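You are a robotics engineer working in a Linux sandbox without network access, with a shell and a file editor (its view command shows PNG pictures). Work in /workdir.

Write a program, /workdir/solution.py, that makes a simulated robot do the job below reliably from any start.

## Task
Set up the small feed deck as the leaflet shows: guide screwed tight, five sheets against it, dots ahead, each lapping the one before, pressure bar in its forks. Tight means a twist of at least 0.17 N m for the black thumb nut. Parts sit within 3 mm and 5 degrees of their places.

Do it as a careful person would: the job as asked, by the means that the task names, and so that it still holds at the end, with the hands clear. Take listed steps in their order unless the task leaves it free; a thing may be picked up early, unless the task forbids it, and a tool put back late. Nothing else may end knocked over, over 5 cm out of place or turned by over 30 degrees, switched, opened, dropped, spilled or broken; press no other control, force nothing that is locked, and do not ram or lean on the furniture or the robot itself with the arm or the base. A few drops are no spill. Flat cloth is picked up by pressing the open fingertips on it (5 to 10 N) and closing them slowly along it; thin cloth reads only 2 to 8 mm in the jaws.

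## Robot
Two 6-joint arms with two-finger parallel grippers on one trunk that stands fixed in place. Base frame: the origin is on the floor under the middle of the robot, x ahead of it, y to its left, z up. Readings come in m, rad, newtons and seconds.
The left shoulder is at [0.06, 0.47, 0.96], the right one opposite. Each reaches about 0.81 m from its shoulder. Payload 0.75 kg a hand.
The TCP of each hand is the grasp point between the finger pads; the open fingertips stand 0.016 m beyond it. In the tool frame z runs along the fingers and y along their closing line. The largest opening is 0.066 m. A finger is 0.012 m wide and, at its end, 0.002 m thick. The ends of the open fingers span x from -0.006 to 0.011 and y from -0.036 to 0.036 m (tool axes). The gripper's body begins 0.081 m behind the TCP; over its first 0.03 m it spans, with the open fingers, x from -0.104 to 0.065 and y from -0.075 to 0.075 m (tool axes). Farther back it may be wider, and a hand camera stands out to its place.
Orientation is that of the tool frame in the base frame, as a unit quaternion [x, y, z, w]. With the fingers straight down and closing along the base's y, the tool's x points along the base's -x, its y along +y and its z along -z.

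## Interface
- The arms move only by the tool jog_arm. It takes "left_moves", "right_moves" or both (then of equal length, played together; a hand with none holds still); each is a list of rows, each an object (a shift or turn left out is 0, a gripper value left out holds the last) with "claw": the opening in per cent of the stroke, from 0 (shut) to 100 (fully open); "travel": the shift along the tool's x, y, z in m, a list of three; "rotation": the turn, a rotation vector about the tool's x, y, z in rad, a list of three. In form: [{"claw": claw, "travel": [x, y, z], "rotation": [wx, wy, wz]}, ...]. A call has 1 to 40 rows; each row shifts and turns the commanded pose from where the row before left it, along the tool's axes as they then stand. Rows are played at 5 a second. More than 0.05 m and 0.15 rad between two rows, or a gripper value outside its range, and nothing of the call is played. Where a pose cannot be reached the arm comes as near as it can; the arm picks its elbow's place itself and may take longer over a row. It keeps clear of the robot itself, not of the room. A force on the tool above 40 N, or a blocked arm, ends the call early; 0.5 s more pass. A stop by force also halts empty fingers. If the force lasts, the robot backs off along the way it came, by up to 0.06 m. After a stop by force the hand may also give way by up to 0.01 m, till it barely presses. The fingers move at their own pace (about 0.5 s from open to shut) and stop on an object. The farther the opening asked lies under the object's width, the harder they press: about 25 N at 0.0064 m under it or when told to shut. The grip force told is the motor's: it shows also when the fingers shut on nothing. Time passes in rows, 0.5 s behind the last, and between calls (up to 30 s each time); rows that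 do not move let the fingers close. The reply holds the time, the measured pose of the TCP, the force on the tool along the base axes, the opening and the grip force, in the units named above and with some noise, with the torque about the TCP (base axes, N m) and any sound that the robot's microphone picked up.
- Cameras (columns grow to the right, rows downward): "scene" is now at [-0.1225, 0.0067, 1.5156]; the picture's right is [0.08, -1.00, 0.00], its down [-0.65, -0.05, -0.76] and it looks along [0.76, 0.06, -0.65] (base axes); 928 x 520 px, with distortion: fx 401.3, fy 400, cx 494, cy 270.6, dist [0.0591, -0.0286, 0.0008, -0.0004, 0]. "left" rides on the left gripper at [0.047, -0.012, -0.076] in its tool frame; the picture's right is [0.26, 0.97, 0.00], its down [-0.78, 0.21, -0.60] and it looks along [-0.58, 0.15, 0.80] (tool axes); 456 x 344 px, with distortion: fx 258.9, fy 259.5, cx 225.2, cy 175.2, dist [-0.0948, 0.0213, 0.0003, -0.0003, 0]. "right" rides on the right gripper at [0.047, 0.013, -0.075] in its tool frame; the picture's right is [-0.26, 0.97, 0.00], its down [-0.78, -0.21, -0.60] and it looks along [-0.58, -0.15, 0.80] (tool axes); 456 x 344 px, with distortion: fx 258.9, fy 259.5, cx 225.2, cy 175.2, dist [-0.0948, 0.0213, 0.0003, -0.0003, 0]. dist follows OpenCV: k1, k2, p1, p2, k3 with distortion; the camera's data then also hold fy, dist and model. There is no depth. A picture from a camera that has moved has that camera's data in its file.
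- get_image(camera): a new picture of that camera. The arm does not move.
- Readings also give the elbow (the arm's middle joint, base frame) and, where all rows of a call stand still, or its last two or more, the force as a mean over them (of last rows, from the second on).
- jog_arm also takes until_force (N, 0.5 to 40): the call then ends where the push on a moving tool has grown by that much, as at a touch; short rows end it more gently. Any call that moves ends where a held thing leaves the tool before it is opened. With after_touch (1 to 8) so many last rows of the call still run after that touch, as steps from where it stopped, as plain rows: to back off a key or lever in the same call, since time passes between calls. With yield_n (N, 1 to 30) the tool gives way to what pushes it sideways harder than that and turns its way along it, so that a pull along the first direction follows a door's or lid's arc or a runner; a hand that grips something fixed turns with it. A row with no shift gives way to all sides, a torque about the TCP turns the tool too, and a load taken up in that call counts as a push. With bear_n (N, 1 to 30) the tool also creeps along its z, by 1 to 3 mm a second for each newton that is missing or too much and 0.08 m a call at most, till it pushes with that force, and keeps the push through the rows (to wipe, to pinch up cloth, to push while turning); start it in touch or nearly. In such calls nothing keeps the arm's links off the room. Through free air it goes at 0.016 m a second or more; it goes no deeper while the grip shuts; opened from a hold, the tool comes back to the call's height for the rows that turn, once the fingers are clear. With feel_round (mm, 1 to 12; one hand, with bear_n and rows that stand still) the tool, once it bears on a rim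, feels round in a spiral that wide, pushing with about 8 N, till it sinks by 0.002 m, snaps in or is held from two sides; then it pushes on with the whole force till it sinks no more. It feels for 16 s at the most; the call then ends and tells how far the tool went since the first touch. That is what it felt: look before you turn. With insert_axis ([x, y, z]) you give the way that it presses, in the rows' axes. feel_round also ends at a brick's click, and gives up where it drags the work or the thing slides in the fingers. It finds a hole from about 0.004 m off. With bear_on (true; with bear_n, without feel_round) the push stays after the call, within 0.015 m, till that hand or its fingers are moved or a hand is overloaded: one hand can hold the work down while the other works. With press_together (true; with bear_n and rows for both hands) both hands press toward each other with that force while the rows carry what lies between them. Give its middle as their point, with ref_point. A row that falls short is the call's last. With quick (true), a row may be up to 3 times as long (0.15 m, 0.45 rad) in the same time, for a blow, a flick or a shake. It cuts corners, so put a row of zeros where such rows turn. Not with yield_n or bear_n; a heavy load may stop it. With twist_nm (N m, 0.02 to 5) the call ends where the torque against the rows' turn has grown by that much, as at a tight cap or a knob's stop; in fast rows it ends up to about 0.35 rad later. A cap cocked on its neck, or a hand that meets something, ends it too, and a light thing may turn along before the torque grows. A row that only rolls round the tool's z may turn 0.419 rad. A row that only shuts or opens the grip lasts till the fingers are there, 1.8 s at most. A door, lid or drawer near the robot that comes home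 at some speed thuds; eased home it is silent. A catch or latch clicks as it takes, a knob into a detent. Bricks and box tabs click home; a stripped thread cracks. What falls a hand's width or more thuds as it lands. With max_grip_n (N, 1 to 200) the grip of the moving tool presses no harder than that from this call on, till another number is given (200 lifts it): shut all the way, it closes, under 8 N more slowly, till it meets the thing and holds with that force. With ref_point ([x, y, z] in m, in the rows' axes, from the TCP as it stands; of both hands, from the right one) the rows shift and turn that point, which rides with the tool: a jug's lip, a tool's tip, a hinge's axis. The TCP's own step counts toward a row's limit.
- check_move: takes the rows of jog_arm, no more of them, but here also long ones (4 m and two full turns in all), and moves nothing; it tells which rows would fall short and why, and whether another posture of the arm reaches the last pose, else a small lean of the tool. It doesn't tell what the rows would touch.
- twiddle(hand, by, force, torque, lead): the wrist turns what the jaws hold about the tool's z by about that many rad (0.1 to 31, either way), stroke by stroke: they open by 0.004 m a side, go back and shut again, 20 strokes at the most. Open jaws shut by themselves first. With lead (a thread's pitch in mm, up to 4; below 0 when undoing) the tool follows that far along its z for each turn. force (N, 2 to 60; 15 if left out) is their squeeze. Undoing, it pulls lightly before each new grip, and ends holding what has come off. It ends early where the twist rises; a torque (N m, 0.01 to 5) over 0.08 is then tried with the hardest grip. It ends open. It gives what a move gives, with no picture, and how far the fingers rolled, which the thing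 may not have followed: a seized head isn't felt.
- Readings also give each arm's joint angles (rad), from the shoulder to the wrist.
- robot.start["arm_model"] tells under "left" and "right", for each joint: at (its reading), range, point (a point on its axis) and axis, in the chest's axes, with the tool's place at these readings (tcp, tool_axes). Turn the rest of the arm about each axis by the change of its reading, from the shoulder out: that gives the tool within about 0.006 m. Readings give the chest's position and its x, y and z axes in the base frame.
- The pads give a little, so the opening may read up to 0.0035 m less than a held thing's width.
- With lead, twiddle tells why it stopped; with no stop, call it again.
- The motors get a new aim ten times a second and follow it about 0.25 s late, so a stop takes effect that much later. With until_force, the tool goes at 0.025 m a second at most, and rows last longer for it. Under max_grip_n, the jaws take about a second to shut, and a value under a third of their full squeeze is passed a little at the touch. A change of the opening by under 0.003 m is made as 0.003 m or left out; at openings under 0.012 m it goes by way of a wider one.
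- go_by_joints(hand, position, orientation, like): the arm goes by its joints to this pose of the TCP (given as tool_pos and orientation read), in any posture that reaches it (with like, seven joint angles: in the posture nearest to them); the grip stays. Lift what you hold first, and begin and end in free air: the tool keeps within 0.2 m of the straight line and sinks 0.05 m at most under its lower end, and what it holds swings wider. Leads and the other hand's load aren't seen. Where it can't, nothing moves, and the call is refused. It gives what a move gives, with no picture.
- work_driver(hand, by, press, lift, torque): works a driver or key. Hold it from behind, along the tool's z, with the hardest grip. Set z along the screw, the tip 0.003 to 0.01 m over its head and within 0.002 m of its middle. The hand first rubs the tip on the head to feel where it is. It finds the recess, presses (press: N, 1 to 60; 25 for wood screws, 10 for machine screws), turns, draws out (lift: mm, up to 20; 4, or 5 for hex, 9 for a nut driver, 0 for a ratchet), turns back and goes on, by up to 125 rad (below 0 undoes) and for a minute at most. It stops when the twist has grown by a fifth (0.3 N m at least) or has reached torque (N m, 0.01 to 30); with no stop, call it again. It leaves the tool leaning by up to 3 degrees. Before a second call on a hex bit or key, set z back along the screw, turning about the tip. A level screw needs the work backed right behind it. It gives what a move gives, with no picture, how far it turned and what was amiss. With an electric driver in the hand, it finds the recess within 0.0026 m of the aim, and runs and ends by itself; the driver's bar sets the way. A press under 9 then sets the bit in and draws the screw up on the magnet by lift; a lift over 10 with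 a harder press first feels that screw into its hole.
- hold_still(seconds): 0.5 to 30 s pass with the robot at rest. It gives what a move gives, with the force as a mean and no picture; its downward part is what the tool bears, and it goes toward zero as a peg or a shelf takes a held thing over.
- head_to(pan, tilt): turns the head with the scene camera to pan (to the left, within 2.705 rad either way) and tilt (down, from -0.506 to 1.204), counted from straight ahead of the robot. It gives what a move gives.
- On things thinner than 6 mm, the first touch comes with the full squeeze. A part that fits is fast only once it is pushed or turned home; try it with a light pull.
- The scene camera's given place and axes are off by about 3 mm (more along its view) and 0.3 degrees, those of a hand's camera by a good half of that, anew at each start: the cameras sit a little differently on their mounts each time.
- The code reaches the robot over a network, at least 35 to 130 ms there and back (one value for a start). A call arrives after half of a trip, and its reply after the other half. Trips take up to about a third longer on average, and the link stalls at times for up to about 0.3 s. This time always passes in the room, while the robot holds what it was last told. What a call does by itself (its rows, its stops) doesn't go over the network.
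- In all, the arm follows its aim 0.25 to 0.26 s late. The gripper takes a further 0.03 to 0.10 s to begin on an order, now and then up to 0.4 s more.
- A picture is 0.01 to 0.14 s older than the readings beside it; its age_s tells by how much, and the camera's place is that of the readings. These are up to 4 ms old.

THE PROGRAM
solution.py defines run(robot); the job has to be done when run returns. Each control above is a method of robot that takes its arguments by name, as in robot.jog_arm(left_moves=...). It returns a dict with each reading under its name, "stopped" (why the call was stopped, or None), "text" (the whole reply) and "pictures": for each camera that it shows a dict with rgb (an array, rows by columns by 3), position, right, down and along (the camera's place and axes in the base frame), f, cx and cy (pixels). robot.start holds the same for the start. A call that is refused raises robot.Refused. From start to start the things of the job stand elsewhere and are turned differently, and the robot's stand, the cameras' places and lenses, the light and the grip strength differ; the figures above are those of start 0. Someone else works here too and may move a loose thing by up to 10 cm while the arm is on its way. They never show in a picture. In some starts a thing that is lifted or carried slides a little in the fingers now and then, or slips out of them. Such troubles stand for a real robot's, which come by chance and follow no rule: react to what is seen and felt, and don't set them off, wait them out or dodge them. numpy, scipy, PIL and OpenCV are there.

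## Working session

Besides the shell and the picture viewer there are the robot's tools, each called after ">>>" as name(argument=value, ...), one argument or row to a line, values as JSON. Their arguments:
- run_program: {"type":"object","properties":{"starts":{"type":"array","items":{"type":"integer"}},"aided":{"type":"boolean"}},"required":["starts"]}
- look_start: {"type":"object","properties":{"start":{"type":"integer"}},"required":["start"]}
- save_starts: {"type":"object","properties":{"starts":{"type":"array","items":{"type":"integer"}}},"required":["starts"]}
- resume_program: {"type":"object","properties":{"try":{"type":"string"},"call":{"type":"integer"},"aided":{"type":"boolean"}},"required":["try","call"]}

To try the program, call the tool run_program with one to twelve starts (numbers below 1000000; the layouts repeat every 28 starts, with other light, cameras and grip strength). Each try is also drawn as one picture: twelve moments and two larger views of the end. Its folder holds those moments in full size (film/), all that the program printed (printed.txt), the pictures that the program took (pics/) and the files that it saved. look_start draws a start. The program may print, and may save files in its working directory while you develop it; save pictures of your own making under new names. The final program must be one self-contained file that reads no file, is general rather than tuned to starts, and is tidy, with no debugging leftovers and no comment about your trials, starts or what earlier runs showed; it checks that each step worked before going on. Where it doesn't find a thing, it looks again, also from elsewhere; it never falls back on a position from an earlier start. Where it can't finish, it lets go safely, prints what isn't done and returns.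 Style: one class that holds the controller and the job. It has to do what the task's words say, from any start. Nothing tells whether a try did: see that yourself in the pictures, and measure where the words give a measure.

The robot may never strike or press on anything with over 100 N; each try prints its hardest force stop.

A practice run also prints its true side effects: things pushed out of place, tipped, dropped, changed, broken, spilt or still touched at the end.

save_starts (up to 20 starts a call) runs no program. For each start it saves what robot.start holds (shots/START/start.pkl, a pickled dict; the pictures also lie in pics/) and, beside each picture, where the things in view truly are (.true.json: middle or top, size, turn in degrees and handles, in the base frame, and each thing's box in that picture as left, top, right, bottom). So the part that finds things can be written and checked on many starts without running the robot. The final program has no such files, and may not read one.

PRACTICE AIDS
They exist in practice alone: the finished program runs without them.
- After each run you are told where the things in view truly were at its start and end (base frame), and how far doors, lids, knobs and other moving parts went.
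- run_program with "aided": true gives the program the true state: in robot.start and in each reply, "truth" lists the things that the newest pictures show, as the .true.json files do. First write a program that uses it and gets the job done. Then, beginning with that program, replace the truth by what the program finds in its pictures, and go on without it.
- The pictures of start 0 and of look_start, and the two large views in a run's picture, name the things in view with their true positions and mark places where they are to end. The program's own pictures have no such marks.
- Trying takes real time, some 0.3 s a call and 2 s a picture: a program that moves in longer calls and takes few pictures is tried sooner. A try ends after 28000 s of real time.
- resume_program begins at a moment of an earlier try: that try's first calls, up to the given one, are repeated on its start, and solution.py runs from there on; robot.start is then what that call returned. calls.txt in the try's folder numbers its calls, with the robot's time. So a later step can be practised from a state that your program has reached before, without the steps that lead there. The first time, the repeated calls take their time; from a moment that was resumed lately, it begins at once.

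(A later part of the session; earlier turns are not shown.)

```bash
cd /workdir && cat shapes.py arm.py kinds.py
```

```text
# ---------------------------------------------------------------- the parts (mm, in their own frames)

# Colours under neutral light; only their ratios count. 'any' makes no edges.
COLOURS = dict(bed=(215, 205, 200), belt=(58, 80, 50), blue=(22, 80, 160), stop=(66, 58, 56), mat=(108, 120, 102),
               steel=(70, 68, 66), red=(195, 60, 55), alu=(160, 155, 150), nut=(42, 40, 40), paper=(236, 225, 205),
               dot=(145, 35, 32), rubber=(75, 42, 32), brass=(170, 128, 50), black=(12, 12, 12), any=(np.nan,) * 3)

# Deck: origin on the board under its middle, x along the feed, y to the left.
BED, BELT, STUD_TOP, FORK_TOP = 37.0, 41.1, 55.0, 75.0
STUDS = ((47.4, 90), (-77.6, 90))
TAILS = tuple(73.1 - 45 * i for i in range(5))
FORK_X = 107.3
DECK = ([box((-115, 141.5), (-117.5, 117.5), (22, BED), 'bed'),
         box((128.4, 138.4), (-115.6, 45.6), (BED, 48.7), 'stop'),
         box((-144.3, -138.7), (-130, 130), (3, 22.8), 'blue'),
         rod(1, (-124, BED - 11), 11, (-117.5, 117.5), 'any')]
        + [box((-122, 128.4), (y - 9.95, y + 9.95), (BED, BELT), 'belt') for y in (32, 0, -60, -92)]
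        + [box((-138.7, 145.2), (side * 117.5, side * 130.2), (3, BED), 'blue') for side in (1, -1)]
        + [box((95.9, 118.6), (side * 112.5, side * 129.5), (BED, FORK_TOP), 'blue') for side in (1, -1)]
        + [rod(2, stud, 2.95, (BED, STUD_TOP), 'steel') for stud in STUDS]
        + [box((x - 0.8, x + 0.8), (-117.5, -110.5), (BED, BED + 0.05), 'red') for x in TAILS])
DECK_BLOCK = [box((-144.3, 145.2), (-130.2, 130.2), (0, BED), 'any')]
BOARD = [box((-175, 385), (-400, 400), (-6, 0), 'mat')]

# Guide: origin under its middle, the wall on its right. On the bed, the wall's shadow blurs its edges.
WALL_Y, WALL_TOP, PLATE = -26.0, 21.0, 3.0
HOLES = ((45, 11.5), (-80, 11.5))
GUIDE = ([box((-109.8, 109.8), (-24.5, 27.4), (0, PLATE), 'alu'), box((-109.8, 109.8), (-27.4, -24.5), (0, WALL_TOP), 'alu')]
         + [rod(2, hole, 3.5, (PLATE, PLATE + 0.05), 'belt') for hole in HOLES])
FITTED_GUIDE = [GUIDE[0], box((-109.8, 109.8), (-27.4, -24.5), (0, WALL_TOP), 'any')]

# Nut: origin in the middle of its underside.
NUT_HEIGHT = 14.0
NUT = [rod(2, (0, 0), 12, (4.3, NUT_HEIGHT), 'nut'), rod(2, (0, 0), 7, (0, 4.3), 'nut'),
       rod(2, (0, 0), 3.35, (NUT_HEIGHT, NUT_HEIGHT + 0.05), 'black')]

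# Sheet: origin in the middle of its underside, x along it, the dots on its left.
SHEET_THICKNESS, SHEET_HALF_WIDTH = 2.6, 27.2
SHEET = ([box((-80.2, 80.2), (-SHEET_HALF_WIDTH, SHEET_HALF_WIDTH), (0, SHEET_THICKNESS), 'paper')]
         + [rod(2, (x, 17), 4.1, (SHEET_THICKNESS, SHEET_THICKNESS + 0.05), 'dot') for x in (-57, -19, 19, 57)])
STAND = [box((x - 4, x + 4), (-18, 18), (0, 8.6), 'any') for x in (-55, 55)]

# Bar: origin in the middle of its shaft, x along it toward the short end.
BAR = ([rod(0, (0, 0), 4, (-122, 122), 'steel')]
       + [rod(0, (0, 0), 21.5, (x - 5, x + 5), 'rubber') for x in (0, 60)]
       + [rod(0, (0, 0), 8, (x - 9, x + 9), 'brass') for x in (0, 60)])

# The room: about how high the board lies, and the plate that the arms stand on (base frame, m).
TABLE_HEIGHT = 0.74
PLATE_FRONT, PLATE_TOP = 0.18, 0.828
ARM_PLATE = [box((-300, 1000 * PLATE_FRONT), (-610, 610), (780, 1000 * PLATE_TOP), 'any')], np.eye(4)

# Leaflet: it leans back from this pose in the deck's frame.
LEAFLET = [box((0, 20), (-212, 212), (0, 330), 'paper')], frame([0.182, 0, 0], about('y', 0.63))

# Where the parts belong on the deck (mm), how much thread a nut runs down, and twists for it (N m).
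SHEET_Y, SHEET_STEP = -29.8, 45.0
THREAD, SNUG, TIGHT = 6.3, 0.13, 0.18
STAGING_COST, CLEARLY = 4.0, 0.13
ATTEMPTS, REPEATS = 14, 6
WHOLE_BOARD = (0.22, 0.45)


# ---------------------------------------------------------------- the arms

DOWN = np.diag([-1.0, 1.0, -1.0])
FULL_OPENING = 0.066
PAD = np.array([2, 0, 10]) * MM
WRIST_REACH = 0.594
JOINT_LOW = np.array([-3.0, -1.75, 0.3, -2.0, 0.25, -2.95])
JOINT_HIGH = np.array([3.0, 1.19, 2.95, 2.0, 2.12, 2.95])
JOINT_PLAY = np.array([0.0045, 0.011, 0.0075, 0.003, 0.003, 0.008])
SAG = np.array([0, -0.02, -0.006, 0, 0, 0])
JOINT_LEVER = np.array([0.5, 0.55, 0.35, 0.2, 0.2, 0.06])

# Lines on the outline of an open finger (tool axes, mm): for the one farther from the camera, and the nearer one.
OUTLINE = (((-2.86, 33, 12), (-14.17, 33, -42)), ((0, 33, 16.42), (7, 33, 16.41)), ((9.3, 33.24, 13), (17.2, 48.86, -25))), \
          (((-1.62, 33, 12), (-6.46, 33, -42)), ((0, 33, 15.39), (7, 33, 15.05)), ((9.3, 34.63, 13), (17.2, 50.14, -25)))


def shoulder_of(side):
    return np.array([0.06, -0.47 * side, 0.96])


def forward(side, joints):
    """The tool's pose at these joint angles, and how it shifts and turns with each of them."""
    shoulder = shoulder_of(side)
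    upper = about('z', side * joints[0]) @ about('y', joints[1])
    fore = upper @ about('y', joints[2])
    rolled = fore @ about('z', side * joints[3])
    hand = rolled @ about('y', joints[4]) @ about('z', side * joints[5])
    elbow = shoulder + upper @ [0.06, 0, 0.3]
    wrist = elbow + 0.3 * fore[:, 2]
    tool = wrist + 0.2 * hand[:, 2]
    axes = np.array([side * UP, upper[:, 1], upper[:, 1], side * fore[:, 2], rolled[:, 1], side * hand[:, 2]])
    levers = tool - np.array([shoulder, shoulder, elbow, wrist, wrist, wrist])
    return frame(tool, hand), np.c_[np.cross(axes, levers), axes].T


def wrist_of(side, pose):
    return pose[:3, 3] - 0.2 * pose[:3, 2] - shoulder_of(side)


def joints_for(side, pose):
    wrist, upper, crank = wrist_of(side, pose), np.hypot(0.3, 0.06), np.arctan2(0.06, 0.3)
    heading = np.arctan2(wrist[1], wrist[0])
    bend = np.arccos(np.clip((wrist @ wrist - upper ** 2 - 0.09) / (0.6 * upper), -1, 1))
    lean = np.arctan2(np.hypot(*wrist[:2]), wrist[2]) - np.arctan2(0.3 * np.sin(bend), upper + 0.3 * np.cos(bend))
    hand = (about('z', heading) @ about('y', lean + bend)).T @ pose[:3, :3]
    return np.array([side * heading, lean - crank, bend + crank, side * np.arctan2(hand[1, 2], hand[0, 2]),
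                     np.arccos(np.clip(hand[2, 2], -1, 1)), side * np.arctan2(hand[2, 1], -hand[2, 0])])


def drawn_in(side, pose, limit):
    """The pose, moved level toward the shoulder as far as needed to reach it."""
    wrist = wrist_of(side, pose)
    excess = np.hypot(*wrist[:2]) - np.sqrt(limit ** 2 - wrist[2] ** 2)
    return shifted(pose, -max(excess, 0) * unit(wrist * [1, 1, 0]))


def tool_axes(heading, pitch=0.0, roll=0.0):
    """Fingers down, then pitched ahead and rolled to the left, for a hand that faces this heading."""
    return about('z', heading) @ about('x', roll) @ about('y', -pitch) @ DOWN


def way_out(tool):
    """The direction nearest to straight up in which the fingers slide off what is between them."""
    return unit(UP - tool[2, 1] * tool[:3, 1])


def between(start, end, pace, turn_pace=0.12):
    """Poses at even steps on the straight way to the end."""
    step = gap(start, end)
    count = int(max(np.linalg.norm(step[:3]) / pace, np.linalg.norm(step[3:]) / turn_pace)) + 1
    return [nudged(start, step * (i + 1) / count, start[:3, 3]) for i in range(count)]


def hand_points(opening):
    """Points on the hand (tool axes), and how far each should keep from things."""
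    points = []
    for z in (16, 12, 8, 3, -3, -10, -18, -28, -38, -48, -58, -66):
        back, front = np.interp(-z, (-16, 66), (-5, -17)), np.interp(-z, (-16, 25, 50, 66), (9, 18, 30, 24))
        thickness = np.interp(-z, (-16, 25, 45), (2, 16, 27))
        points += [(x, side * (opening / MM / 2 + y), z) for x in (back, (back + front) / 2, front)
                   for y in (0, thickness) for side in (-1, 1)]
    points += [(x, y, z) for x in (-30, 0, 30) for y in np.arange(-75, 76, 15) for z in (-81, -100)]
    points += [(x, y, z) for x in (-104, -70, 48, 65) for y in (-30, -10, 10, 30) for z in (-81, -111)]
    points += [(x, y, z) for x in (-35, 35) for y in (-35, 35) for z in (-140, -170, -200)]
    points = np.array(points) * MM
    return points, np.interp(-points[:, 2], (-0.016, 0.02, 0.08), (0.8 * MM, 3 * MM, 6 * MM))


def grip_at(x, y, floor, heading, pitch):
    """The tool's pose with the pads at a place (mm) and the fingertips down to a level; angles in degrees."""
    axes = tool_axes(np.radians(heading), np.radians(pitch))
    height = floor + 6 * abs(axes[2, 2]) + 7 * abs(axes[2, 0])
    return frame(np.array([x, y, height]) * MM - axes @ PAD, axes)


def outline_edges(view, tool, near_side):
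    """The open fingers' outline as expected edges."""
    points, pixels, normals = [], [], []
    for side in (-1, 1):
        middle = project(view, carry(tool, np.array([5, 36 * side, -5]) * MM))
        for ends, count in zip(OUTLINE[int(side == near_side)], (16, 5, 12)):
            line = carry(tool, np.linspace(*np.array(ends) * [1, side, 1] * MM, count))
            spots = project(view, line)
            normal = unit(np.gradient(spots, axis=0))[:, ::-1] * [-1, 1]
            points.append(line), pixels.append(spots)
            normals.append(normal * np.sign(((spots - middle) * normal).sum()))
    shade = np.ones((sum(map(len, points)), 3))
    return SimpleNamespace(points=np.vstack(points), pixels=np.vstack(pixels), normals=np.vstack(normals),
                           outer=110 * shade, inner=30 * shade)


def mount_from_fingers(views, mount):
    """Where the camera truly sits on the tool, from pictures that show the open fingers."""
    mount = mount.copy()
    for reach in (14, 10, 6, 4, 3, 2):
        firmness, pull = np.eye(3) / (3 * MM) ** 2, np.zeros(3)
        for view in views:
            view = SimpleNamespace(**{**vars(view), 'pose': mount})
            edges = outline_edges(view, np.eye(4), np.sign(mount[1, 3]))
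            offsets, sureness = find_edges(view, edges, reach)
            slopes = edge_slopes(view, edges, np.zeros(3))[:, :3]
            weights = sureness / (1 + (offsets / (0.5 * reach)) ** 2) ** 2 * (edges.pixels[:, 1] < len(view.rgb) - 5)
            firmness += slopes.T @ (slopes * weights[:, None])
            pull += slopes.T @ (weights * offsets)
        mount[:3, 3] -= np.linalg.solve(firmness, pull)
    return mount


# ---------------------------------------------------------------- how each kind of part is held and put down

def spread_of(level, height, tilt, yaw):
    """Covariance of a pose from its likely errors in mm and degrees."""
    return np.diag(np.r_[np.array([level, level, height]) * MM, np.radians([tilt, tilt, yaw])] ** 2)


def pose_at(x, y, z, yaw=0.0):
    """A level pose from mm and degrees."""
    return frame(np.array([x, y, z]) * MM, about('z', np.radians(yaw)))


def turned_ways(axis, degrees, price):
    """Turns of a part about one of its own axes, each with its cost."""
    return [(price * (angle / 45) ** 2, frame(axes=about(axis, np.radians(angle)))) for angle in degrees]


def raised_ways(lifts, rolls):
    """Poses from which a sheet may be let go: lifted a little, and with its front edge tipped up."""
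    rear = np.array([0, -SHEET_HALF_WIDTH * MM, 0])
    return [(lift / 8 + (roll / 13) ** 2, nudged(np.eye(4), np.r_[0, 0, lift * MM, np.radians(roll), 0, 0], rear))
            for lift in lifts for roll in rolls]


# grips: where the tool may hold the part; ways and releases: how else the part may be posed at its pick and its
# place; stages: where on the deck it may be put down between two grips; play: how it may sit in the fingers;
# limits: how far it may be seen off its place (along its x, y and z in mm, turned in degrees); twin: the pose, the other
# way round, in which it looks much the same; shows: the least share of its edges that a hand's camera finds.
AS_IT_IS = turned_ways('z', [0], 0)
ANY_HEADING = turned_ways('z', range(-135, 136, 15), 0.02)
BAR_LYING = frame([0, 0, 22 * MM], about('y', -0.044))
KINDS = SimpleNamespace(
    guide=SimpleNamespace(
        name='guide', solids=GUIDE, fitted=FITTED_GUIDE, lying=pose_at(0, 0, 0.5), round=False, limits=(4, 4, 3, 2.5),
        twin=pose_at(0, 0, 0, 180), shows=0.55,
        width=3 * MM, opening=26 * MM, release=20 * MM, force=200, play=(1, 0.5, 0.6, 3, 1, 0.7),
        grips=[((pitch / 35) ** 2 + (x / 25) ** 2, grip_at(x, WALL_Y, PLATE + 3, 0, pitch))
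               for x in (0, -15, -30) for pitch in (0, 10, 20, 30, 38, 45, -12, -25)],
        ways=AS_IT_IS, releases=AS_IT_IS, stages=[pose_at(-5, y, BELT) for y in (-30, 16, -76)]),
    nut=SimpleNamespace(
        name='nut', solids=NUT, fitted=NUT, lying=pose_at(0, 0, 0.5), round=True, limits=(4, 4, 3, 180),
        twin=np.eye(4), shows=0.5,
        width=24.2 * MM, opening=40 * MM, release=34 * MM, force=200, play=(1.5, 0.5, 0.4, 0.3, 0.5, 0.3),
        grips=[((pitch / 22) ** 2, grip_at(1, 0, 3.5, 0, pitch)) for pitch in (0, 10, 20, 28, 35, 42, 48, -15, -30)],
        ways=ANY_HEADING, releases=ANY_HEADING, stages=[pose_at(-90, y, BELT) for y in (32, 0, -60, -92)]),
    sheet=SimpleNamespace(
        name='sheet', solids=SHEET, fitted=SHEET, lying=pose_at(0, 0, 8.8), round=False, limits=(2.2, 2.2, 2.5, 3.5),
        twin=pose_at(0, 0, 0, 180), shows=0.55,
        width=54.4 * MM, opening=FULL_OPENING, release=FULL_OPENING, force=8, play=(2, 1, 1.5, 1, 2, 1),
        grips=[((pitch / 40) ** 2 + (x / 35) ** 2, grip_at(x * way, 0, -2.5, 90 - 90 * way, pitch))
               for way in (1, -1) for x in (0, -10, -28, -45, -66, 10, 28) for pitch in (0, 12, 22, 32, 40, -15)]
        + [(8 + (pitch / 25) ** 2 + (x / 25) ** 2, grip_at(x * way, 0, 1.5, 90 - 90 * way, pitch))
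           for way in (1, -1) for x in (0, -20) for pitch in (0, 12, 22, 32, 40)],
        ways=AS_IT_IS, releases=raised_ways((2, 4.5, 7, 10), (0, 5, 10, 15, 20)),
        stages=[pose_at(x, y, BELT, -90) for x in (-100, -55) for y in (-36, -45)]),
    bar=SimpleNamespace(
        name='bar', solids=BAR, fitted=BAR, lying=BAR_LYING, round=False, limits=(2.2, 4.5, 3, 1.5),
        twin=pose_at(60, 0, 0, 180), shows=0.42,
        width=8 * MM, opening=24 * MM, release=20 * MM, force=200, play=(2, 0.5, 1.5, 0.3, 3, 0.7),
        grips=[((pitch / 30) ** 2 + abs(x - 30) / 100, grip_at(x + 0.25 * pitch * way, 0, -9, 90 - 90 * way, pitch))
               for way in (1, -1) for x in (30, -28) for pitch in (0, 10, 20, -10, -20, -28)],
        ways=turned_ways('x', (0, 15, -15, 30, -30), 2), releases=turned_ways('x', range(-48, 49, 8), 1.5),
        stages=[pose_at(-40, y, 0) @ BAR_LYING for y in (-230, -290)]))
STROKE_GRIPS = [(pitch, 3.5) for pitch in (0, 10, 18, 25, 31, 37, 43, 48, 52, 56)] + [(pitch, 6) for pitch in (39, 42, 45, 48)]
GUIDE_PLACE, BAR_PLACE = pose_at(2.4, 78.5, BED), pose_at(FORK_X, 0, 66, -90)

# Where the shut fingertips stand behind the tail of a sheet before they push it, and the gap to it (mm).
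PUSH_GAP = 4.0
PUSH_TIPS = [((pitch / 30) ** 2, grip_at(0, -SHEET_HALF_WIDTH - PUSH_GAP - 3, -2, heading, pitch))
             for heading in (0, 180) for pitch in (0, 12, 22, 32, 40)]


def misfit(kind, pose, place):
    """How far a part lies from its place, as a share of its limits."""
    axes = 1 if kind is KINDS.bar else 3
    turned = np.arccos(np.clip((pose[:3, :axes] * place[:3, :axes]).sum(0).min(), -1, 1))
    shares = np.r_[carry(inverse(place), pose[:3, 3]) / MM, np.degrees(turned)] / kind.limits
    return max(np.hypot(*shares[:2]), *np.abs(shares[2:]))
```

```bash
cd /workdir && cat job1.py
```

```text
# ---------------------------------------------------------------- what the readings miss

# The error of an arm: its joints' offsets, a shift and turn of its base, a shift of the tool,
# and a shift and turn that hold only near the present posture.
ERROR_SIZES = np.array([0.012, 0.015, 0.015, 0.05, 0.05, 0.05] + [0.007] * 3 + [0.005] * 3 + [0.001] * 3
                       + [0.0007] * 3 + [0.003] * 3)


def error_slopes(pose):
    """How the errors other than the joints' shift and turn the tool."""
    eye, zero = np.eye(3), np.zeros((3, 3))
    lever = np.cross(eye, pose[:3, 3] - [0.45, 0, 0.78]).T
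    return np.block([[eye, lever, pose[:3, :3], eye, zero], [zero, eye, zero, zero, eye]])


def true_of(arm, read):
    pose, _ = forward(arm.side, joints_for(arm.side, read) + arm.error[:6])
    return nudged(pose, error_slopes(pose) @ arm.error[6:], pose[:3, 3])


def as_mounted(arm, pose):
    return nudged(pose, -error_slopes(pose) @ arm.error[6:], pose[:3, 3])


def joints_to(arm, target):
    """The joint readings at which the tool truly stands at the target, or as near as it reaches."""
    return joints_for(arm.side, drawn_in(arm.side, as_mounted(arm, target), WRIST_REACH + 0.005)) - arm.error[:6]


def strain(arm, tool):
    """The cost of a pose for an arm, which grows toward the end of its reach."""
    if np.linalg.norm(wrist_of(arm.side, tool)) > WRIST_REACH + 0.04:
        return np.inf
    pose = as_mounted(arm, tool)
    reach, joints = np.linalg.norm(wrist_of(arm.side, pose)), joints_for(arm.side, pose) - arm.error[:6]
    if reach > WRIST_REACH or np.any(joints < JOINT_LOW) or np.any(joints > JOINT_HIGH):
        return np.inf
    return (max(reach - 0.565, 0) / 0.025) ** 2 + max(abs(joints[5]) - 2, 0)


class FeedDeckJob:
    """Controls both arms and sets up the feed deck."""

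    def __init__(self, robot):
        self.robot = robot
        self.arms = [self.new_arm('left', -1), self.new_arm('right', 1)]
        self.deck = None
        self.parts, self.stands = [], []
        self.setbacks = 0
        self.chance = np.random.default_rng(0)

    def new_arm(self, name, side):
        start = self.robot.start
        read = self.reading(start, name)
        mount = inverse(read) @ make_view(start['pictures'][name]).pose
        return SimpleNamespace(name=name, side=side, read=read, aim=read, tool=read, given_mount=mount, mount=mount,
                               width=start[name + '_gripper_width'], angles=start[name + '_joint angles'],
                               parked=False, aim_known=False, held=None, grip=None, grip_width=None, origin=None,
                               lead=np.zeros(6), error=np.zeros(len(ERROR_SIZES)), doubt=np.diag(ERROR_SIZES ** 2))

    # ------------------------------------------------------------ readings

    @staticmethod
    def reading(reply, name):
        return frame(reply[name + '_tool_pos'], Rotation.from_quat(reply[name + '_orientation']).as_matrix())

    def note(self, arm, read):
        """Takes in a new reading of the tool's pose; what was known only of the old posture fades."""
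        step = gap(arm.read, read)
        fade = np.ones(len(ERROR_SIZES))
        fade[-6:] = np.exp(-(np.linalg.norm(step[:3]) + 0.2 * np.linalg.norm(step[3:])) / 0.2)
        arm.error = arm.error * fade
        arm.doubt = arm.doubt * np.outer(fade, fade) + np.diag((1 - fade ** 2) * ERROR_SIZES ** 2)
        arm.read, arm.tool = read, true_of(arm, read)
        if arm.held:
            arm.held.pose = arm.tool @ inverse(arm.grip)

    def take_in(self, arm, reply):
        self.note(arm, self.reading(reply, arm.name))
        arm.width, arm.angles = reply[arm.name + '_gripper_width'], reply[arm.name + '_joint angles']
        return reply

    @staticmethod
    def holds(arm, kind):
        return max(kind.width - 0.0045, 0.0008) < arm.width < kind.width + 0.004

    # ------------------------------------------------------------ moving

    def play(self, arm, aims, **options):
        """Takes the commanded pose through these poses; a number among them is an opening."""
        rows = []
        for aim in aims:
            if np.isscalar(aim):
                rows.append({'claw': float(np.clip(100 * aim / FULL_OPENING, 0, 100))})
                continue
            for pose in between(arm.aim, aim, 0.049, 0.148):
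                step = inverse(arm.aim) @ pose
                rows.append({'travel': step[:3, 3].tolist(), 'rotation': turn_of(step).tolist()})
                arm.aim = pose
        for first in range(0, len(rows), 40):
            reply = self.take_in(arm, self.robot.jog_arm(**{arm.name + '_moves': rows[first:first + 40]}, **options))
            if reply['stopped']:
                self.forget_aim(arm)
                break
        if arm.held and not self.holds(arm, arm.held.kind):
            part, arm.held = arm.held, None
            part.lost = True
            raise RuntimeError('the %s slipped out of the fingers' % part.kind.name)
        return reply

    @staticmethod
    def forget_aim(arm):
        """After a stop the commanded pose is about where the tool is, and known only roughly."""
        arm.aim, arm.lead, arm.aim_known = arm.read, np.zeros(6), False

    def renew_aim(self, arm):
        """Sets the commanded pose anew. Needs free air."""
        aim = forward(arm.side, joints_for(arm.side, arm.read) + SAG)[0]
        try:
            self.take_in(arm, self.robot.go_by_joints(
                hand=arm.name, position=aim[:3, 3].tolist(), like=list(arm.angles),
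                orientation=Rotation.from_matrix(aim[:3, :3]).as_quat().tolist()))
        except self.robot.Refused:
            return
        arm.aim, arm.lead, arm.aim_known = aim, SAG, True

    def steer(self, arm, path, **options):
        """Goes through joint readings, leading each joint by the play that its friction gives it."""
        arm.parked = False
        start = joints = joints_for(arm.side, arm.read)
        way, aims = np.zeros(6), []
        for wanted in path:
            if not np.isscalar(wanted):
                moving = np.abs(wanted - joints) * JOINT_LEVER > 0.3 * MM
                way, joints = np.where(moving, np.sign(wanted - joints), way), np.where(moving, wanted, joints)
                wanted = forward(arm.side, wanted + arm.lead + way * JOINT_PLAY)[0]
            aims.append(wanted)
        return self.play(arm, aims, **options), start, way

    def glide(self, arm, path, **options):
        """Steers through free air, and learns where the middle of each joint's play now lies."""
        reply, start, way = self.steer(arm, path, **options)
        if reply['stopped']:
            raise RuntimeError('the %s arm was stopped: %s' % (arm.name, reply['stopped']))
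        miss = gap(arm.read, arm.aim)
        if np.linalg.norm(miss[:3]) > 0.06 or np.linalg.norm(miss[3:]) > 0.25:
            self.forget_aim(arm)
            raise RuntimeError('the %s arm did not follow' % arm.name)
        joints = joints_for(arm.side, arm.read)
        off = joints_for(arm.side, arm.aim) - joints - arm.lead
        slid = np.clip(way * (joints - start) / JOINT_PLAY - 0.2, 0, 0.8)
        arm.lead = arm.lead + np.where(np.abs(off) > JOINT_PLAY, 0.8 * (off - np.sign(off) * JOINT_PLAY),
                                       slid * (off - way * JOINT_PLAY))
        return reply

    def follow(self, arm, poses, **options):
        return self.glide(arm, [pose if np.isscalar(pose) else joints_to(arm, pose) for pose in poses], **options)

    def go(self, arm, target, pace=0.035, **options):
        return self.follow(arm, between(arm.tool, target, pace), **options)

    def correction(self, arm, target, weights):
        """Joint readings that mend the tool's error with little movement of the stiffest joints."""
        joints = joints_for(arm.side, arm.read)
        slopes = forward(arm.side, joints)[1] * weights[:, None]
        miss, cost = gap(arm.tool, target) * weights, (8 * JOINT_PLAY * JOINT_LEVER) ** 2
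        step = np.linalg.solve(slopes.T @ slopes + np.diag(cost), slopes.T @ miss)
        cost = np.where(np.abs(step) * JOINT_LEVER > 0.4 * MM, cost, 1e3)
        return joints + np.linalg.solve(slopes.T @ slopes + np.diag(cost), slopes.T @ miss)

    def settle(self, arm, target, level=0.7, height=1.0, yaw=1.0, tries=8):
        """Corrects the tool's pose till it is within these limits (mm and degrees); level may be a pair for x and y."""
        weights = 0.7 * MM / np.r_[np.r_[level * np.ones(2), height] * MM, np.radians([1.2, 1.2, yaw])]
        for attempt in range(tries + 1):
            miss = gap(arm.tool, target) * weights / (0.7 * MM)
            if max(np.hypot(*miss[:2]), abs(miss[2]), np.hypot(*miss[3:5]), abs(miss[5])) < 1 + 0.06 * attempt:
                return True
            if attempt < tries:
                self.glide(arm, [self.correction(arm, target, weights)])
        return False

    def reach(self, arm, target, *limits):
        """Settles the tool at a target that it has to get to."""
        lead = arm.lead
        if not self.settle(arm, target, *limits, tries=10) and np.linalg.norm(gap(arm.tool, target)[:3]) > 3 * MM:
            arm.lead = lead
            self.steer(arm, [joints_for(arm.side, arm.read)])
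            raise RuntimeError('the %s hand does not get where it should' % arm.name)

    def stir(self, arm, radius, twist, turns=3):
        """Circles the tool level from the wrist, out to a radius and back, while it twists to and fro."""
        joints = joints_for(arm.side, arm.read)
        slopes = forward(arm.side, joints)[1][[0, 1, 5], 3:]
        shares = np.linspace(0, 1, 9 * turns + 1)[1:]
        reach, angles = radius * np.abs(np.sin(np.pi * shares)) ** 0.7, 2 * np.pi * turns * shares
        steps = np.c_[reach * np.cos(angles), reach * np.sin(angles), twist * np.sin(1.67 * angles)]
        steps[-1] = 0
        self.steer(arm, [joints + np.r_[0, 0, 0, np.linalg.solve(slopes, step)] for step in steps])

    def travel(self, arm, target):
        """Goes up, across and down to a pose, with the other arm out of the way."""
        for other in self.arms:
            if other is not arm and not other.parked:
                self.park(other)
        self.cross(arm, target)

    def route(self, arm, target, height):
        """The poses of a way up, across at this height or above, and down."""
        stops = [shifted(pose, UP * max(self.ground() + height - pose[2, 3], 0)) for pose in (arm.tool, target)]
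        first, last = (np.r_[pose[:3, 3], joints_to(arm, pose)] for pose in stops)
        stops[1:1] = [frame(stop[:3], forward(arm.side, stop[3:])[0][:3, :3])
                      for stop in np.linspace(first, last, int(np.abs(last - first)[[3, 8]].sum() / 1.7) + 2)[1:-1]]
        across = [pose for start, end in zip(stops, stops[1:]) for pose in between(start, end, 0.03)]
        return between(arm.tool, stops[0], 0.025), [stops[0]] + across, between(stops[-1], target, 0.025)

    def cross(self, arm, target):
        """Goes up, across and down to a pose; what the hand holds is carried no higher than it must be."""
        step, heights, points = gap(arm.tool, target), [0.125], hand_points(arm.width)[0]
        if np.linalg.norm(step[:2]) < 0.015 and np.linalg.norm(step[3:]) < 0.15:
            heights = [0.0]
        elif arm.held:
            heights = np.arange(0.06, 0.16, 0.012)
            points = np.vstack([points, carry(inverse(arm.grip), outline_of(arm.held.solids, 15 * MM))])
        for height in heights:
            up, across, down = self.route(arm, target, height)
            if all(distances(self.obstacles(arm.held), carry(pose, points)).min() > 0.016 for pose in across):
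                break
        if not arm.aim_known:
            self.follow(arm, up)
            self.renew_aim(arm)
            up = []
        self.follow(arm, up + across + down)

    def park(self, arm):
        self.cross(arm, frame([0.3, -0.52 * arm.side, 1.08], DOWN))
        arm.parked = True

    def ground(self):
        return TABLE_HEIGHT if self.deck is None else self.deck[2, 3]

    # ------------------------------------------------------------ looking

    def look(self, arm):
        """A picture from the hand's camera, with the pose that this camera truly has."""
        view = make_view(self.robot.get_image(camera=arm.name)['pictures'][arm.name])
        self.note(arm, view.pose @ inverse(arm.given_mount))
        view.pose = arm.tool @ arm.mount
        hide_fingers(view, arm.mount, arm.width)
        return view

    def bodies(self, but=None):
        """The board, the stands of the sheets, and the parts whose places are known."""
        parts = [(part.solids, part.pose) for part in self.parts if part is not but and not part.lost]
        return [(BOARD, self.deck)] + self.stands + parts

    def scenery(self):
        return [(LEAFLET[0], self.deck @ LEAFLET[1]), ARM_PLATE]

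    def obstacles(self, but=None):
        if self.deck is None:
            return []
        return [(DECK, self.deck)] + self.scenery() + self.bodies(but)

    def locate_hand(self, arm, view):
        """Corrects the arm's errors by how the deck lies in a picture of its camera."""
        pivot, others = arm.tool[:3, 3], self.scenery() + self.bodies()
        deck = [(DECK, self.deck)] + [(part.solids, part.pose) for part in self.parts if part.landmark]
        slopes = np.c_[forward(arm.side, joints_for(arm.side, arm.tool))[1], error_slopes(arm.tool)]
        spread = slopes @ arm.doubt @ slopes.T
        angle = np.sqrt(np.trace(spread[3:, 3:]))
        step, reaches = np.zeros(6), (7, 4, 2.5, 2)
        if angle > 0.015:
            aim = search_aim(view, deck, others, min(3 * angle, 0.15))
            step, reaches = np.r_[np.cross(aim, pivot - view.pose[:3, 3]), aim], (12, 10, 8, 6, 4, 2.5, 2)
        fit = fit_edges(view, deck, others, pivot, spread, reaches, step=step, along=True)
        if fit.share < 0.33 and len(fit.good) > 150 and angle <= 0.015:
            raise RuntimeError('the deck is not where it should be')
        if fit.share < 0.58 or fit.count < 30:
            return False
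        gain = arm.doubt @ slopes.T @ np.linalg.inv(spread)
        wanted, before = inverse(nudged(np.eye(4), fit.step, pivot)) @ arm.tool, arm.error
        for _ in range(3):
            arm.error = before + gain @ (gap(true_of(arm, arm.read), wanted) + slopes @ (arm.error - before))
        arm.doubt = arm.doubt - gain @ (spread - fit.spread) @ gain.T
        self.note(arm, arm.read)
        view.pose = arm.tool @ arm.mount
        return True

    def viewpoint(self, arm, point, height, swing=0.0, pitch=0.0, roll=0.0):
        """A pose with the tool this high over the board from which the hand's camera sees a point."""
        way = point - shoulder_of(arm.side)
        axes = tool_axes(np.arctan2(way[1], way[0]) + swing, pitch, roll)
        along, offset = axes @ arm.mount[:3, 2], axes @ arm.mount[:3, 3]
        eye = point + along * (self.ground() + height + offset[2] - point[2]) / along[2]
        pose = drawn_in(arm.side, frame(eye - offset, axes), WRIST_REACH - 0.01)
        return shifted(pose, UP * max(PLATE_TOP + 0.05 - pose[2, 3], 0) * (pose[0, 3] < PLATE_FRONT + 0.13))

    def observe(self, point, height=0.125, swing=0.0):
        """A picture of a point from the nearer hand; the one that is out already counts as a little nearer."""
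        arm = min(self.arms, key=lambda arm: np.linalg.norm(point - shoulder_of(arm.side)) + 0.1 * arm.parked)
        poses = [self.viewpoint(arm, point, height, swing + more) for more in (0, 0.5, -0.5, 1.0, -1.0)]
        beside = point[None] - [0.035, 0, 0.01]
        self.travel(arm, min(poses, key=lambda pose: screened([ARM_PLATE], (pose @ arm.mount)[:3, 3], beside)[0]))
        view = self.look(arm)
        self.locate_hand(arm, view)
        return view

    def calibrate(self, arm):
        """Learns where the camera sits on the hand, and how the arm's readings err, from views of the deck."""
        shots, mounts = [], [arm.given_mount]
        middle = carry(self.deck, [0.01, 0, BED * MM])
        for height, swing, pitch, roll in ((0.2, 0, 0, 0), (0.14, 0.5, 0.3, 0), (0.16, -0.5, -0.1, 0.15), (0.14, 0, 0.2, -0.25)):
            self.travel(arm, self.viewpoint(arm, middle, height, swing * arm.side, pitch, roll * arm.side))
            self.take_in(arm, self.robot.hold_still(seconds=0.5))
            shots.append(make_view(self.robot.get_image(camera=arm.name)['pictures'][arm.name]))
            mounts.append(inverse(arm.read) @ shots[-1].pose)
        arm.given_mount = nudged(mounts[0], np.mean([gap(mounts[0], mount) for mount in mounts], 0), mounts[0][:3, 3])
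        arm.mount = mount_from_fingers(shots, arm.given_mount)
        seen = 0
        for view in shots:
            self.note(arm, view.pose @ inverse(arm.given_mount))
            view.pose = arm.tool @ arm.mount
            hide_fingers(view, arm.mount, arm.width)
            seen += self.locate_hand(arm, view)
        return seen >= 3

    def overview(self, pan=0.0, tilt=0.95):
        """A picture from the head with both arms out of the way."""
        for arm in self.arms:
            if not arm.parked:
                self.park(arm)
        self.robot.head_to(pan=pan, tilt=tilt)
        return make_view(self.robot.get_image(camera='scene')['pictures']['scene'])

    def deck_in(self, view):
        """The pose of the deck in a picture from the head, or None."""
        guess, best = frame([0.48, 0, TABLE_HEIGHT]), (0, None)
        for pose in likeliest(search_level(view, DECK, guess, [], (0.2, 0.3), np.radians([0, -5, 5, -10, 10]), width=2.0), 3):
            fit = fit_edges(view, [(DECK, pose)], [(BOARD, pose)] + self.parts_on_deck(pose), pose[:3, 3],
                            spread_of(20, 15, 0.2, 4), (5, 4, 3, 2, 2), 6 * MM, along=True)
            if fit.share > 0.45 and fit.count > best[0]:
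                found = nudged(pose, fit.step, pose[:3, 3])
                best = fit.count, frame(found[:3, 3], about('z', yaw_of(found)))
        return best[1]

    def on_deck(self):
        """The parts that lie on the deck, or were last seen there."""
        return [part for part in self.parts if part.pose is not None and part.pose[2, 3] > self.ground() + 0.03
                and distances([(DECK_BLOCK, self.deck)], part.pose[None, :3, 3]) < 0.05]

    def parts_on_deck(self, deck):
        return [(part.solids, deck @ inverse(self.deck) @ part.pose) for part in self.on_deck() if not part.lost]

    def find_deck(self):
        """Finds the deck from the head, if need be with the head turned; what lies on a shifted deck goes along."""
        for pan, tilt in ((0.0, 0.95), (0.2, 0.85), (-0.2, 1.05)):
            view = self.overview(pan, tilt)
            deck = self.deck_in(view)
            if deck is None:
                continue
            if self.deck is None:
                self.deck = deck
            elif np.linalg.norm(gap(self.deck, deck)[:2]) > 5 * MM or abs(gap(self.deck, deck)[5]) > 0.02:
                deck[2, 3] = self.ground()
                for part in self.on_deck():
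                    part.pose = deck @ inverse(self.deck) @ part.pose
                self.deck = deck
                for arm in self.arms:
                    arm.doubt = arm.doubt + np.diag(ERROR_SIZES ** 2 * (np.arange(len(ERROR_SIZES)) >= 6))
            return view
        raise RuntimeError('the deck was not found')
```

```bash
cd /workdir && cat job2.py
```

```text
    # ------------------------------------------------------------ finding the parts

    def shown_edges(self, part, view):
        """Points on those edges of the deck and the other parts that a picture truly shows."""
        edges = expected_edges(view, [(DECK, self.deck)] + self.bodies(part)[1:], [(BOARD, self.deck)], 2 * MM)
        if len(edges.points) == 0:
            return edges.points
        offsets, sureness = find_edges(view, edges, 2)
        return edges.points[(sureness > 0.5) & (np.abs(offsets) < 1.2)]

    def fit_part(self, part, view, pose, spread, reaches, shown=np.zeros((0, 3))):
        """The pose near a given one at which a part fits a picture best, and how well.

        Its ends must show too, and the shown edges of other things must not lie behind it.
        """
        fit = fit_edges(view, [(part.solids, pose)], self.obstacles(part), pose[:3, 3], spread, reaches, 2 * MM)
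        found = SimpleNamespace(pose=nudged(pose, fit.step, pose[:3, 3]), share=0.0, score=0.0)
        if fit.count >= 20:
            crosswise = fit.good[np.abs(fit.edges.tangents @ pose[:3, 0]) < 0.7]
            behind = max(screened([(part.solids, found.pose)], view.pose[:3, 3], shown).sum() - 0.15 * len(fit.good), 0)
            found.share = min(fit.count / (len(fit.good) + behind), (crosswise.sum() + 6) / (len(crosswise) + 6) + 0.2)
            found.score = fit.count - 0.3 * (len(fit.good) - fit.count) - behind
        return found

    def let_down(self, part, pose):
        """How a part would lie on the things under it at the place and heading of a pose."""
        axes, below = about('z', yaw_of(pose)), [(DECK, self.deck)] + self.bodies(part)
        underside, weight = underside_of(part.solids), outline_of(part.solids, 5 * MM).mean(0)
        for _ in range(2):
            offsets = underside @ axes.T
            tops = np.maximum(tops_under(below, np.r_[pose[:2, 3], self.ground()] + offsets), self.ground())
            height, *slopes = linprog([1, *(axes @ weight)[:2]], -np.c_[np.ones(len(offsets)), offsets[:, :2]],
                                      offsets[:, 2] - tops, bounds=[(None, None), (-0.6, 0.6), (-0.6, 0.6)]).x
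            axes = turn(np.arctan([slopes[1], -slopes[0], 0])) @ axes
            if np.hypot(*slopes) < 0.15:
                break
        return frame([*pose[:2, 3], height], axes)

    def resting(self, part, pose, view):
        """How a part that a picture shows at this pose would lie on the things under it."""
        sight = pose[:3, 3] - view.pose[:3, 3]
        for _ in range(2):
            rest = self.let_down(part, pose)
            pose = frame(pose[:3, 3] + sight * (rest[2, 3] - pose[2, 3]) / sight[2], rest[:3, :3])
        return pose

    def spot(self, part, view, guesses, least):
        """Takes the pose of a part from the best of some guesses, the first by preference, if a picture bears it out."""
        mates = [other.pose[:3, 3] for other in self.parts if other is not part and other.kind is part.kind and not other.lost]
        guesses = [guess for guess in guesses if all(np.linalg.norm(guess[:3, 3] - mate) > 8 * MM for mate in mates)]
        if not guesses:
            return False
        near, shown = is_near(view, guesses[0]), self.shown_edges(part, view)
        usual = spread_of(4, 0.5, 0.3, 1) if part.kind.round else spread_of(4, 2, 2 if near else 0.7, 3)

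        def fit_from(pose):
            spread = usual if is_level(pose) else spread_of(4, 2, 5, 3)
            return self.fit_part(part, view, pose, spread, (7, 5, 3, 2, 2) if near else (3, 2.5, 2, 2), shown)

        fits = [fit_from(guess) for guess in guesses]
        best = max(fits, key=lambda fit: (fit.share >= least, fit.score * (1.05 if fit is fits[0] else 1)))
        if not part.kind.round and part.solids is part.kind.solids:
            twin = fit_from(best.pose @ part.kind.twin)
            if twin.score > best.score * (1.0 if part.lost else 1.1) and twin.share > part.kind.shows + CLEARLY:
                best = twin
        rest = self.resting(part, best.pose, view)
        if abs(rest[2, 3] - best.pose[2, 3]) < 4 * MM:
            rested = self.fit_part(part, view, rest, spread_of(3, 0.3, 0.3, 2), (4, 3, 2, 2), shown)
            best = rested if rested.share > best.share - 0.05 else best
        if best.share >= least:
            part.pose, part.lost = without_roll(best.pose) if part.kind is KINDS.bar else best.pose, False
        return best.share >= least

    def recognise(self, part, view):
        """Whether a picture from a hand shows a part about where it is thought to lie; notes where exactly."""
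        found = search_level(view, part.solids, part.pose, self.obstacles(part), (0.015, 0.015),
                             np.radians([0] if part.kind.round else (0, -3, 3)))
        part.lost = not self.spot(part, view, [part.pose] + likeliest(found, 1), part.kind.shows)
        return not part.lost

    def scan(self, part, view, middle, span, yaws):
        """Guesses for a part that lies on the bare board within a span of a point, turned by one of these degrees."""
        pose = self.deck @ part.kind.lying
        pose[:2, 3] = middle[:2]
        taken = [(DECK_BLOCK, self.deck)] + self.scenery() + self.bodies(part)[1:] + part.decoys
        yaws = np.radians([0] if part.kind.round else yaws)
        return likeliest(search_level(view, part.solids, pose, [(BOARD, self.deck)], span, yaws, taken), 4)

    def toss(self, part, view, last, level, yaw):
        """Guesses for a part that fell about this far (m and rad) from a pose, whatever it came to lie on."""
        found = []
        for x, y, angle in self.chance.normal(size=(150 if part.kind.round else 500, 3)) * (level, level, yaw):
            pose = self.let_down(part, nudged(last, np.r_[x, y, 0, 0, 0, angle], last[:3, 3]))
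            found += search_level(view, part.solids, pose, self.obstacles(part), (0.01, 0.01), [0],
                                  self.scenery() + part.decoys, 4.5 if is_near(view, last) else 1.5)
        return likeliest(found, 6)

    def outlooks(self, part):
        """Pictures that may show a lost part, each with guesses for it: first round where it last was, then all over."""
        head, last, turns = self.overview(), part.pose, np.arange(-44, 45, 4)
        if last is not None:
            point, turns = np.r_[last[:2, 3], self.ground() + 0.02], turns + np.degrees(yaw_of(inverse(self.deck) @ last))
            yield head, self.scan(part, head, point, (0.12, 0.12), turns)
            yield head, [part.goal] + self.toss(part, head, last, 0.03, 0.2)
            view = self.observe(point, 0.16)
            yield view, [part.goal] + self.scan(part, view, point, (0.12, 0.12), turns) + self.toss(part, view, last, 0.03, 0.2)
            yield head, self.toss(part, head, last, 0.07, 0.6)
        yield head, self.scan(part, head, self.deck[:3, 3], WHOLE_BOARD, (0, -4, 4))
        for point in [carry(self.deck, [x, y, 0]) for y in (-0.24, 0.24, -0.36) for x in (-0.09, 0.1)]:
            view = self.observe(point, 0.16)
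            yield view, self.scan(part, view, point, (0.12, 0.12), turns)
        yield head, self.scan(part, head, self.deck[:3, 3], WHOLE_BOARD, np.arange(-88, 89, 5))

    def search(self, part):
        """Looks for a lost part from the head and from the hands, and makes sure of it from near."""
        part.solids, part.decoys = part.kind.solids, []
        for view, guesses in self.outlooks(part):
            if self.spot(part, view, guesses + [self.resting(part, guess, view) for guess in guesses], part.kind.shows + 0.08):
                if any(self.recognise(part, self.observe(part.pose[:3, 3], swing=swing)) for swing in (0, 0.5)):
                    return
                part.decoys.append((NUT, shifted(part.pose, -7 * MM * UP)))
        raise RuntimeError('the %s was not found' % part.kind.name)

    def survey(self):
        """Finds the deck and what parts the head can see, and calibrates both hands."""
        self.deck, self.parts, self.stands = None, [], []
        view = self.find_deck()
        for kind, count in ((KINDS.sheet, 5), (KINDS.bar, 1), (KINDS.guide, 1), (KINDS.nut, 2)):
            for _ in range(count):
                part = SimpleNamespace(kind=kind, solids=kind.solids, pose=None, home=None, goal=None, task=None,
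                                       lost=True, placed=False, landmark=False, decoys=[], bad_grips=[])
                self.parts.append(part)
                self.spot(part, view, self.scan(part, view, self.deck[:3, 3], WHOLE_BOARD, (0, -4, 4)), kind.shows + CLEARLY)
        self.stands = [(STAND, frame([*part.pose[:2, 3], self.ground()], self.deck[:3, :3]))
                       for part in self.parts if part.kind is KINDS.sheet and not part.lost]
        for arm in self.arms:
            if not self.calibrate(arm):
                raise RuntimeError('the %s hand could not see the deck' % arm.name)

    def lies_at(self, part, place):
        """Looks, from up to three sides, whether a part that is thought to be near a place lies within its limits.

        One that was seen there before, or has been tried often, is given a little more room.
        """
        miss = gap(place, part.pose)
        if np.linalg.norm(miss[:3]) > 0.013 or np.linalg.norm(miss[3:5 if part.kind.round else 6]) > 0.2:
            return False
        misses, excess, room = [], np.inf, min(1 + 0.2 * part.placed + 0.06 * self.setbacks, 1.35)
        part.solids, part.pose = part.kind.fitted, place
        for swing in (0, 0.5, -0.5):
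            part.lost = False
            if self.recognise(part, self.observe(part.pose[:3, 3], swing=swing)):
                misses.append(gap(place, part.pose))
                part.pose = nudged(place, np.mean(misses, 0), place[:3, 3])
                excess = misfit(part.kind, part.pose, place) / room
                if excess < 1 or excess > 2.5 or len(misses) > 1:
                    break
        part.lost, part.placed = not misses, excess < 1
        part.solids = part.kind.fitted if part.placed else part.kind.solids
        if part.lost:
            raise RuntimeError('the %s is not to be seen at its place' % part.kind.name)
        return part.placed

    def confirm(self, part, place):
        part.pose = place
        if not self.lies_at(part, place):
            raise RuntimeError('the %s does not lie at its place' % part.kind.name)

    # ------------------------------------------------------------ planning

    def clear(self, tool, opening, part, pose):
        """Whether the hand keeps off all things, with the part at this pose."""
        points, margins = hand_points(opening)
        itself = [] if any(arm.held is part for arm in self.arms) else [(part.solids, pose)]
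        return bool(np.all(distances(self.obstacles(part) + itself, carry(tool, points)) > margins))

    def cheapest(self, arm, part, grip, poses, opening):
        """Of some poses of a part, each with its cost, the best at which an arm can hold it by a grip."""
        priced = [(cost + strain(arm, pose @ grip), pose) for cost, pose in poses]
        for cost, pose in sorted(priced, key=lambda pair: pair[0]):
            if cost < np.inf and self.clear(pose @ grip, opening, part, pose):
                return cost, pose
        return np.inf, None

    def plan_move(self, part, pose, place):
        """The best arm and grip that take a part from a pose to a place."""
        kind, best = part.kind, SimpleNamespace(cost=np.inf)
        starts, ends = [(cost, pose @ way) for cost, way in kind.ways], [(cost, place @ way) for cost, way in kind.releases]
        for cost, grip in sorted(kind.grips, key=lambda pair: pair[0]):
            cost += sum(2.0 for bad in part.bad_grips if np.linalg.norm(gap(bad, grip)[:3]) < 5 * MM)
            for arm in self.arms:
                first, start = self.cheapest(arm, part, grip, starts, kind.opening) if cost < best.cost else (np.inf, None)
                if cost + first < best.cost:
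                    second, end = self.cheapest(arm, part, grip, ends, kind.release)
                    if cost + first + second < best.cost:
                        best = SimpleNamespace(cost=cost + first + second, arm=arm, grip=grip, start=start, end=end,
                                               place=place, staged=False)
        return best

    def plan(self, part, place):
        """The first move on a part's way to its place: straight there, or to a stage where it is gripped anew."""
        best = self.plan_move(part, part.pose, place)
        if part.kind is KINDS.guide and not is_level(part.pose):
            best.cost += 3 * STAGING_COST
        for stage in [self.deck @ stage for stage in part.kind.stages]:
            outline = carry(stage, outline_of(part.solids, 10 * MM))
            if best.cost > STAGING_COST and distances(self.bodies(part)[1:], outline).min() > 4 * MM:
                first = self.plan_move(part, part.pose, stage)
                first.cost += STAGING_COST
                first.cost += self.plan_move(part, stage, place).cost if first.cost < best.cost else 0
                if first.cost < best.cost:
                    best, first.staged = first, True
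        return best

    def part_of(self, task):
        return next((part for part in self.parts if part.task == task), None)

    def part_for(self, task, kind, place):
        """The part that was chosen for a task, at first the spare one that is easiest to bring there; found if lost."""
        if not self.part_of(task):
            spare = [part for part in self.parts if part.kind is kind and part.task is None]
            min(spare, key=lambda part: np.inf if part.lost else min(self.plan_move(part, part.pose, place).cost, 99)).task = task
        part = self.part_of(task)
        part.goal = place
        if part.lost:
            self.search(part)
        return part

    # ------------------------------------------------------------ picking up and putting down

    def set_opening(self, arm, opening, **options):
        return self.play(arm, [opening], **options)

    def vantage(self, tool, part):
        """A pose above a grip from which the hand's camera sees what it grips."""
        pose = shifted(tool, 0.05 * (UP - 0.8 * tool[:3, 2] * [1, 1, 0]))
        return pose if self.clear(shifted(pose, -0.01 * UP), FULL_OPENING, part, part.pose) else shifted(tool, 0.05 * UP)

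    def let_go(self, arm, opening):
        """Opens the fingers, draws them up and opens them all the way."""
        arm.held = None
        self.set_opening(arm, opening)
        free = shifted(arm.tool, 0.02 * way_out(arm.tool))
        self.follow(arm, between(arm.tool, free, 0.007) + between(free, shifted(free, 0.03 * UP), 0.012) + [FULL_OPENING])

    def come_down(self, arm, part, grip, opening, watch=True):
        """Takes the empty hand, with this opening, down to its pose at a part; it watches that the part stays there."""
        for height, pace in ((18, 0.02), (3, 0.007)):
            above = shifted(part.pose @ grip, height * MM * way_out(part.pose @ grip))
            self.follow(arm, [opening] + between(arm.tool, above, pace))
            if height > 10:
                self.settle(arm, above, 1.5, 3, 1.5, tries=4)
            if watch:
                spread = spread_of(1.5, 0.3 if part.kind.round else 1.5, 0.3, 0.7)
                found = self.fit_part(part, self.look(arm), part.pose, spread, (5, 3, 2, 2))
                if found.share > part.kind.shows - 0.1:
                    part.pose = found.pose
                elif self.setbacks % 3 < 2:
                    part.lost = True
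                    raise RuntimeError('the %s is no longer under the hand' % part.kind.name)
        self.reach(arm, part.pose @ grip, 1.0, 0.8, 1.0)

    def pick(self, part, plan):
        """Looks at a part from just above, grips it and lifts it; gives False where it lies too far off for the plan."""
        arm, kind, way = plan.arm, part.kind, inverse(part.pose) @ plan.start
        grip = way @ plan.grip
        self.travel(arm, self.vantage(part.pose @ grip, part))
        view = self.look(arm)
        self.locate_hand(arm, view)
        if not self.recognise(part, view):
            raise RuntimeError('the %s is not where it should be' % kind.name)
        if misfit(kind, part.pose @ way, plan.start) > 2.5:
            return False
        part.bad_grips.append(plan.grip)
        self.come_down(arm, part, grip, kind.opening)
        spare = carry(inverse(part.pose) @ arm.tool, hand_points(kind.opening)[0])[:, 2].min()
        if kind is KINDS.sheet and spare > 0:
            self.steer(arm, [joints_to(arm, shifted(arm.tool, -(spare + 1.2 * MM) * UP))])
        self.set_opening(arm, 0.0, max_grip_n=kind.force)
        if not self.holds(arm, kind):
            part.lost = True
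            raise RuntimeError('the %s was not between the fingers' % kind.name)
        part.bad_grips.pop()
        part.home = part.pose if part.home is None else part.home
        part.pose, part.placed = part.pose @ way, False
        arm.held, arm.grip, arm.origin = part, inverse(part.pose) @ arm.tool, (part.pose, arm.tool)
        self.go(arm, shifted(arm.tool, 0.025 * UP), 0.008)
        arm.grip_width = arm.width
        return True

    def check_hold(self, arm):
        """Finds where the held part now sits in the fingers, and where the hand truly is."""
        part, view = arm.held, self.look(arm)
        self.locate_hand(arm, view)
        axes, pivot = np.kron(np.eye(2), part.pose[:3, :3]), carry(arm.tool, PAD)
        play, slide = (axes @ np.diag((np.array(sizes) * np.repeat([MM, np.pi / 180], 3)) ** 2) @ axes.T
                       for sizes in (part.kind.play, np.maximum(part.kind.play, (5, 0, 5, 0, 8, 0))))
        usual, slid = (fit_edges(view, [(part.solids, part.pose)], self.obstacles(part), pivot, spread, reaches, 2 * MM)
                       for spread, reaches in ((play, (6, 4, 3, 2, 2)), (slide, (22, 16, 12, 8, 5, 3, 2, 2))))
        fit = slid if slid.share > usual.share + 0.15 and slid.count > max(usual.count, 60) else usual
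        if fit.count >= 15:
            part.pose = nudged(part.pose, fit.step, pivot)
            arm.grip = inverse(part.pose) @ arm.tool

    def allow_for_slide(self, plan):
        """Chooses anew how to put the held part down, if it no longer sits in the fingers as planned."""
        arm, part, slide = plan.arm, plan.arm.held, gap(plan.grip, plan.arm.grip)
        if np.linalg.norm(slide[:3]) > 5 * MM or np.linalg.norm(slide[3:]) > 0.08:
            ends = [(cost, plan.place @ way) for cost, way in part.kind.releases]
            cost, plan.end = self.cheapest(arm, part, arm.grip, ends, part.kind.release)
            if cost == np.inf:
                raise RuntimeError('the %s sits askew in the fingers' % part.kind.name)
            plan.grip = arm.grip
            self.travel(arm, shifted(plan.end @ arm.grip, 0.032 * UP))

    @staticmethod
    def pried(arm, limit):
        """Whether the fingers stand farther apart than after the grip, by over this limit (mm)."""
        return arm.width > arm.grip_width + limit * MM

    def lower(self, arm, place, heights, level=0.8, yaw=0.5, prying=0.7):
        """Takes the held part down through these heights (mm) over a place; tells whether nothing held it up.

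        A part that is held up stops the hand, or pries the fingers apart by more than prying (mm).
        """
        lead = arm.lead
        for height in heights:
            target = shifted(place @ arm.grip, height * MM * UP)
            for limits in ((level, 1.0, yaw), (3, 3, 2)):
                self.settle(arm, target, *limits, tries=2)
                short = np.linalg.norm(np.minimum(gap(arm.tool, target)[:3], (1, 1, 0))) > 4.5 * MM
                if not short:
                    break
            if short or self.pried(arm, prying):
                arm.lead = lead
                self.steer(arm, [joints_for(arm.side, arm.read)])
                return False
        return True

    def insert(self, arm, place, heights, *limits):
        if not self.lower(arm, place, heights, *limits):
            raise RuntimeError('the %s is held up on its way down' % arm.held.kind.name)

    def put_down(self, arm, pose):
        """Lowers the held part to a pose, or till it meets what is under it, and lets go."""
        part = arm.held
        self.lower(arm, pose, (18, 12, 7, 3, 0.5), 1.2, 1.0)
        self.let_go(arm, part.kind.release)

    def fetch(self, part, place):
        """Gets a part into the hand that can fit it, and holds it over its place."""
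        for _ in range(5):
            plan = self.plan(part, place)
            if plan.cost == np.inf:
                part.lost = True
                raise RuntimeError('no hand can take the %s to its place' % part.kind.name)
            if not self.pick(part, plan):
                continue
            self.travel(plan.arm, shifted(plan.end @ plan.arm.grip, 0.032 * UP))
            self.check_hold(plan.arm)
            self.allow_for_slide(plan)
            if not plan.staged:
                return plan
            self.put_down(plan.arm, plan.end)
            part.pose = plan.place
        raise RuntimeError('the %s could not be passed on' % part.kind.name)
```

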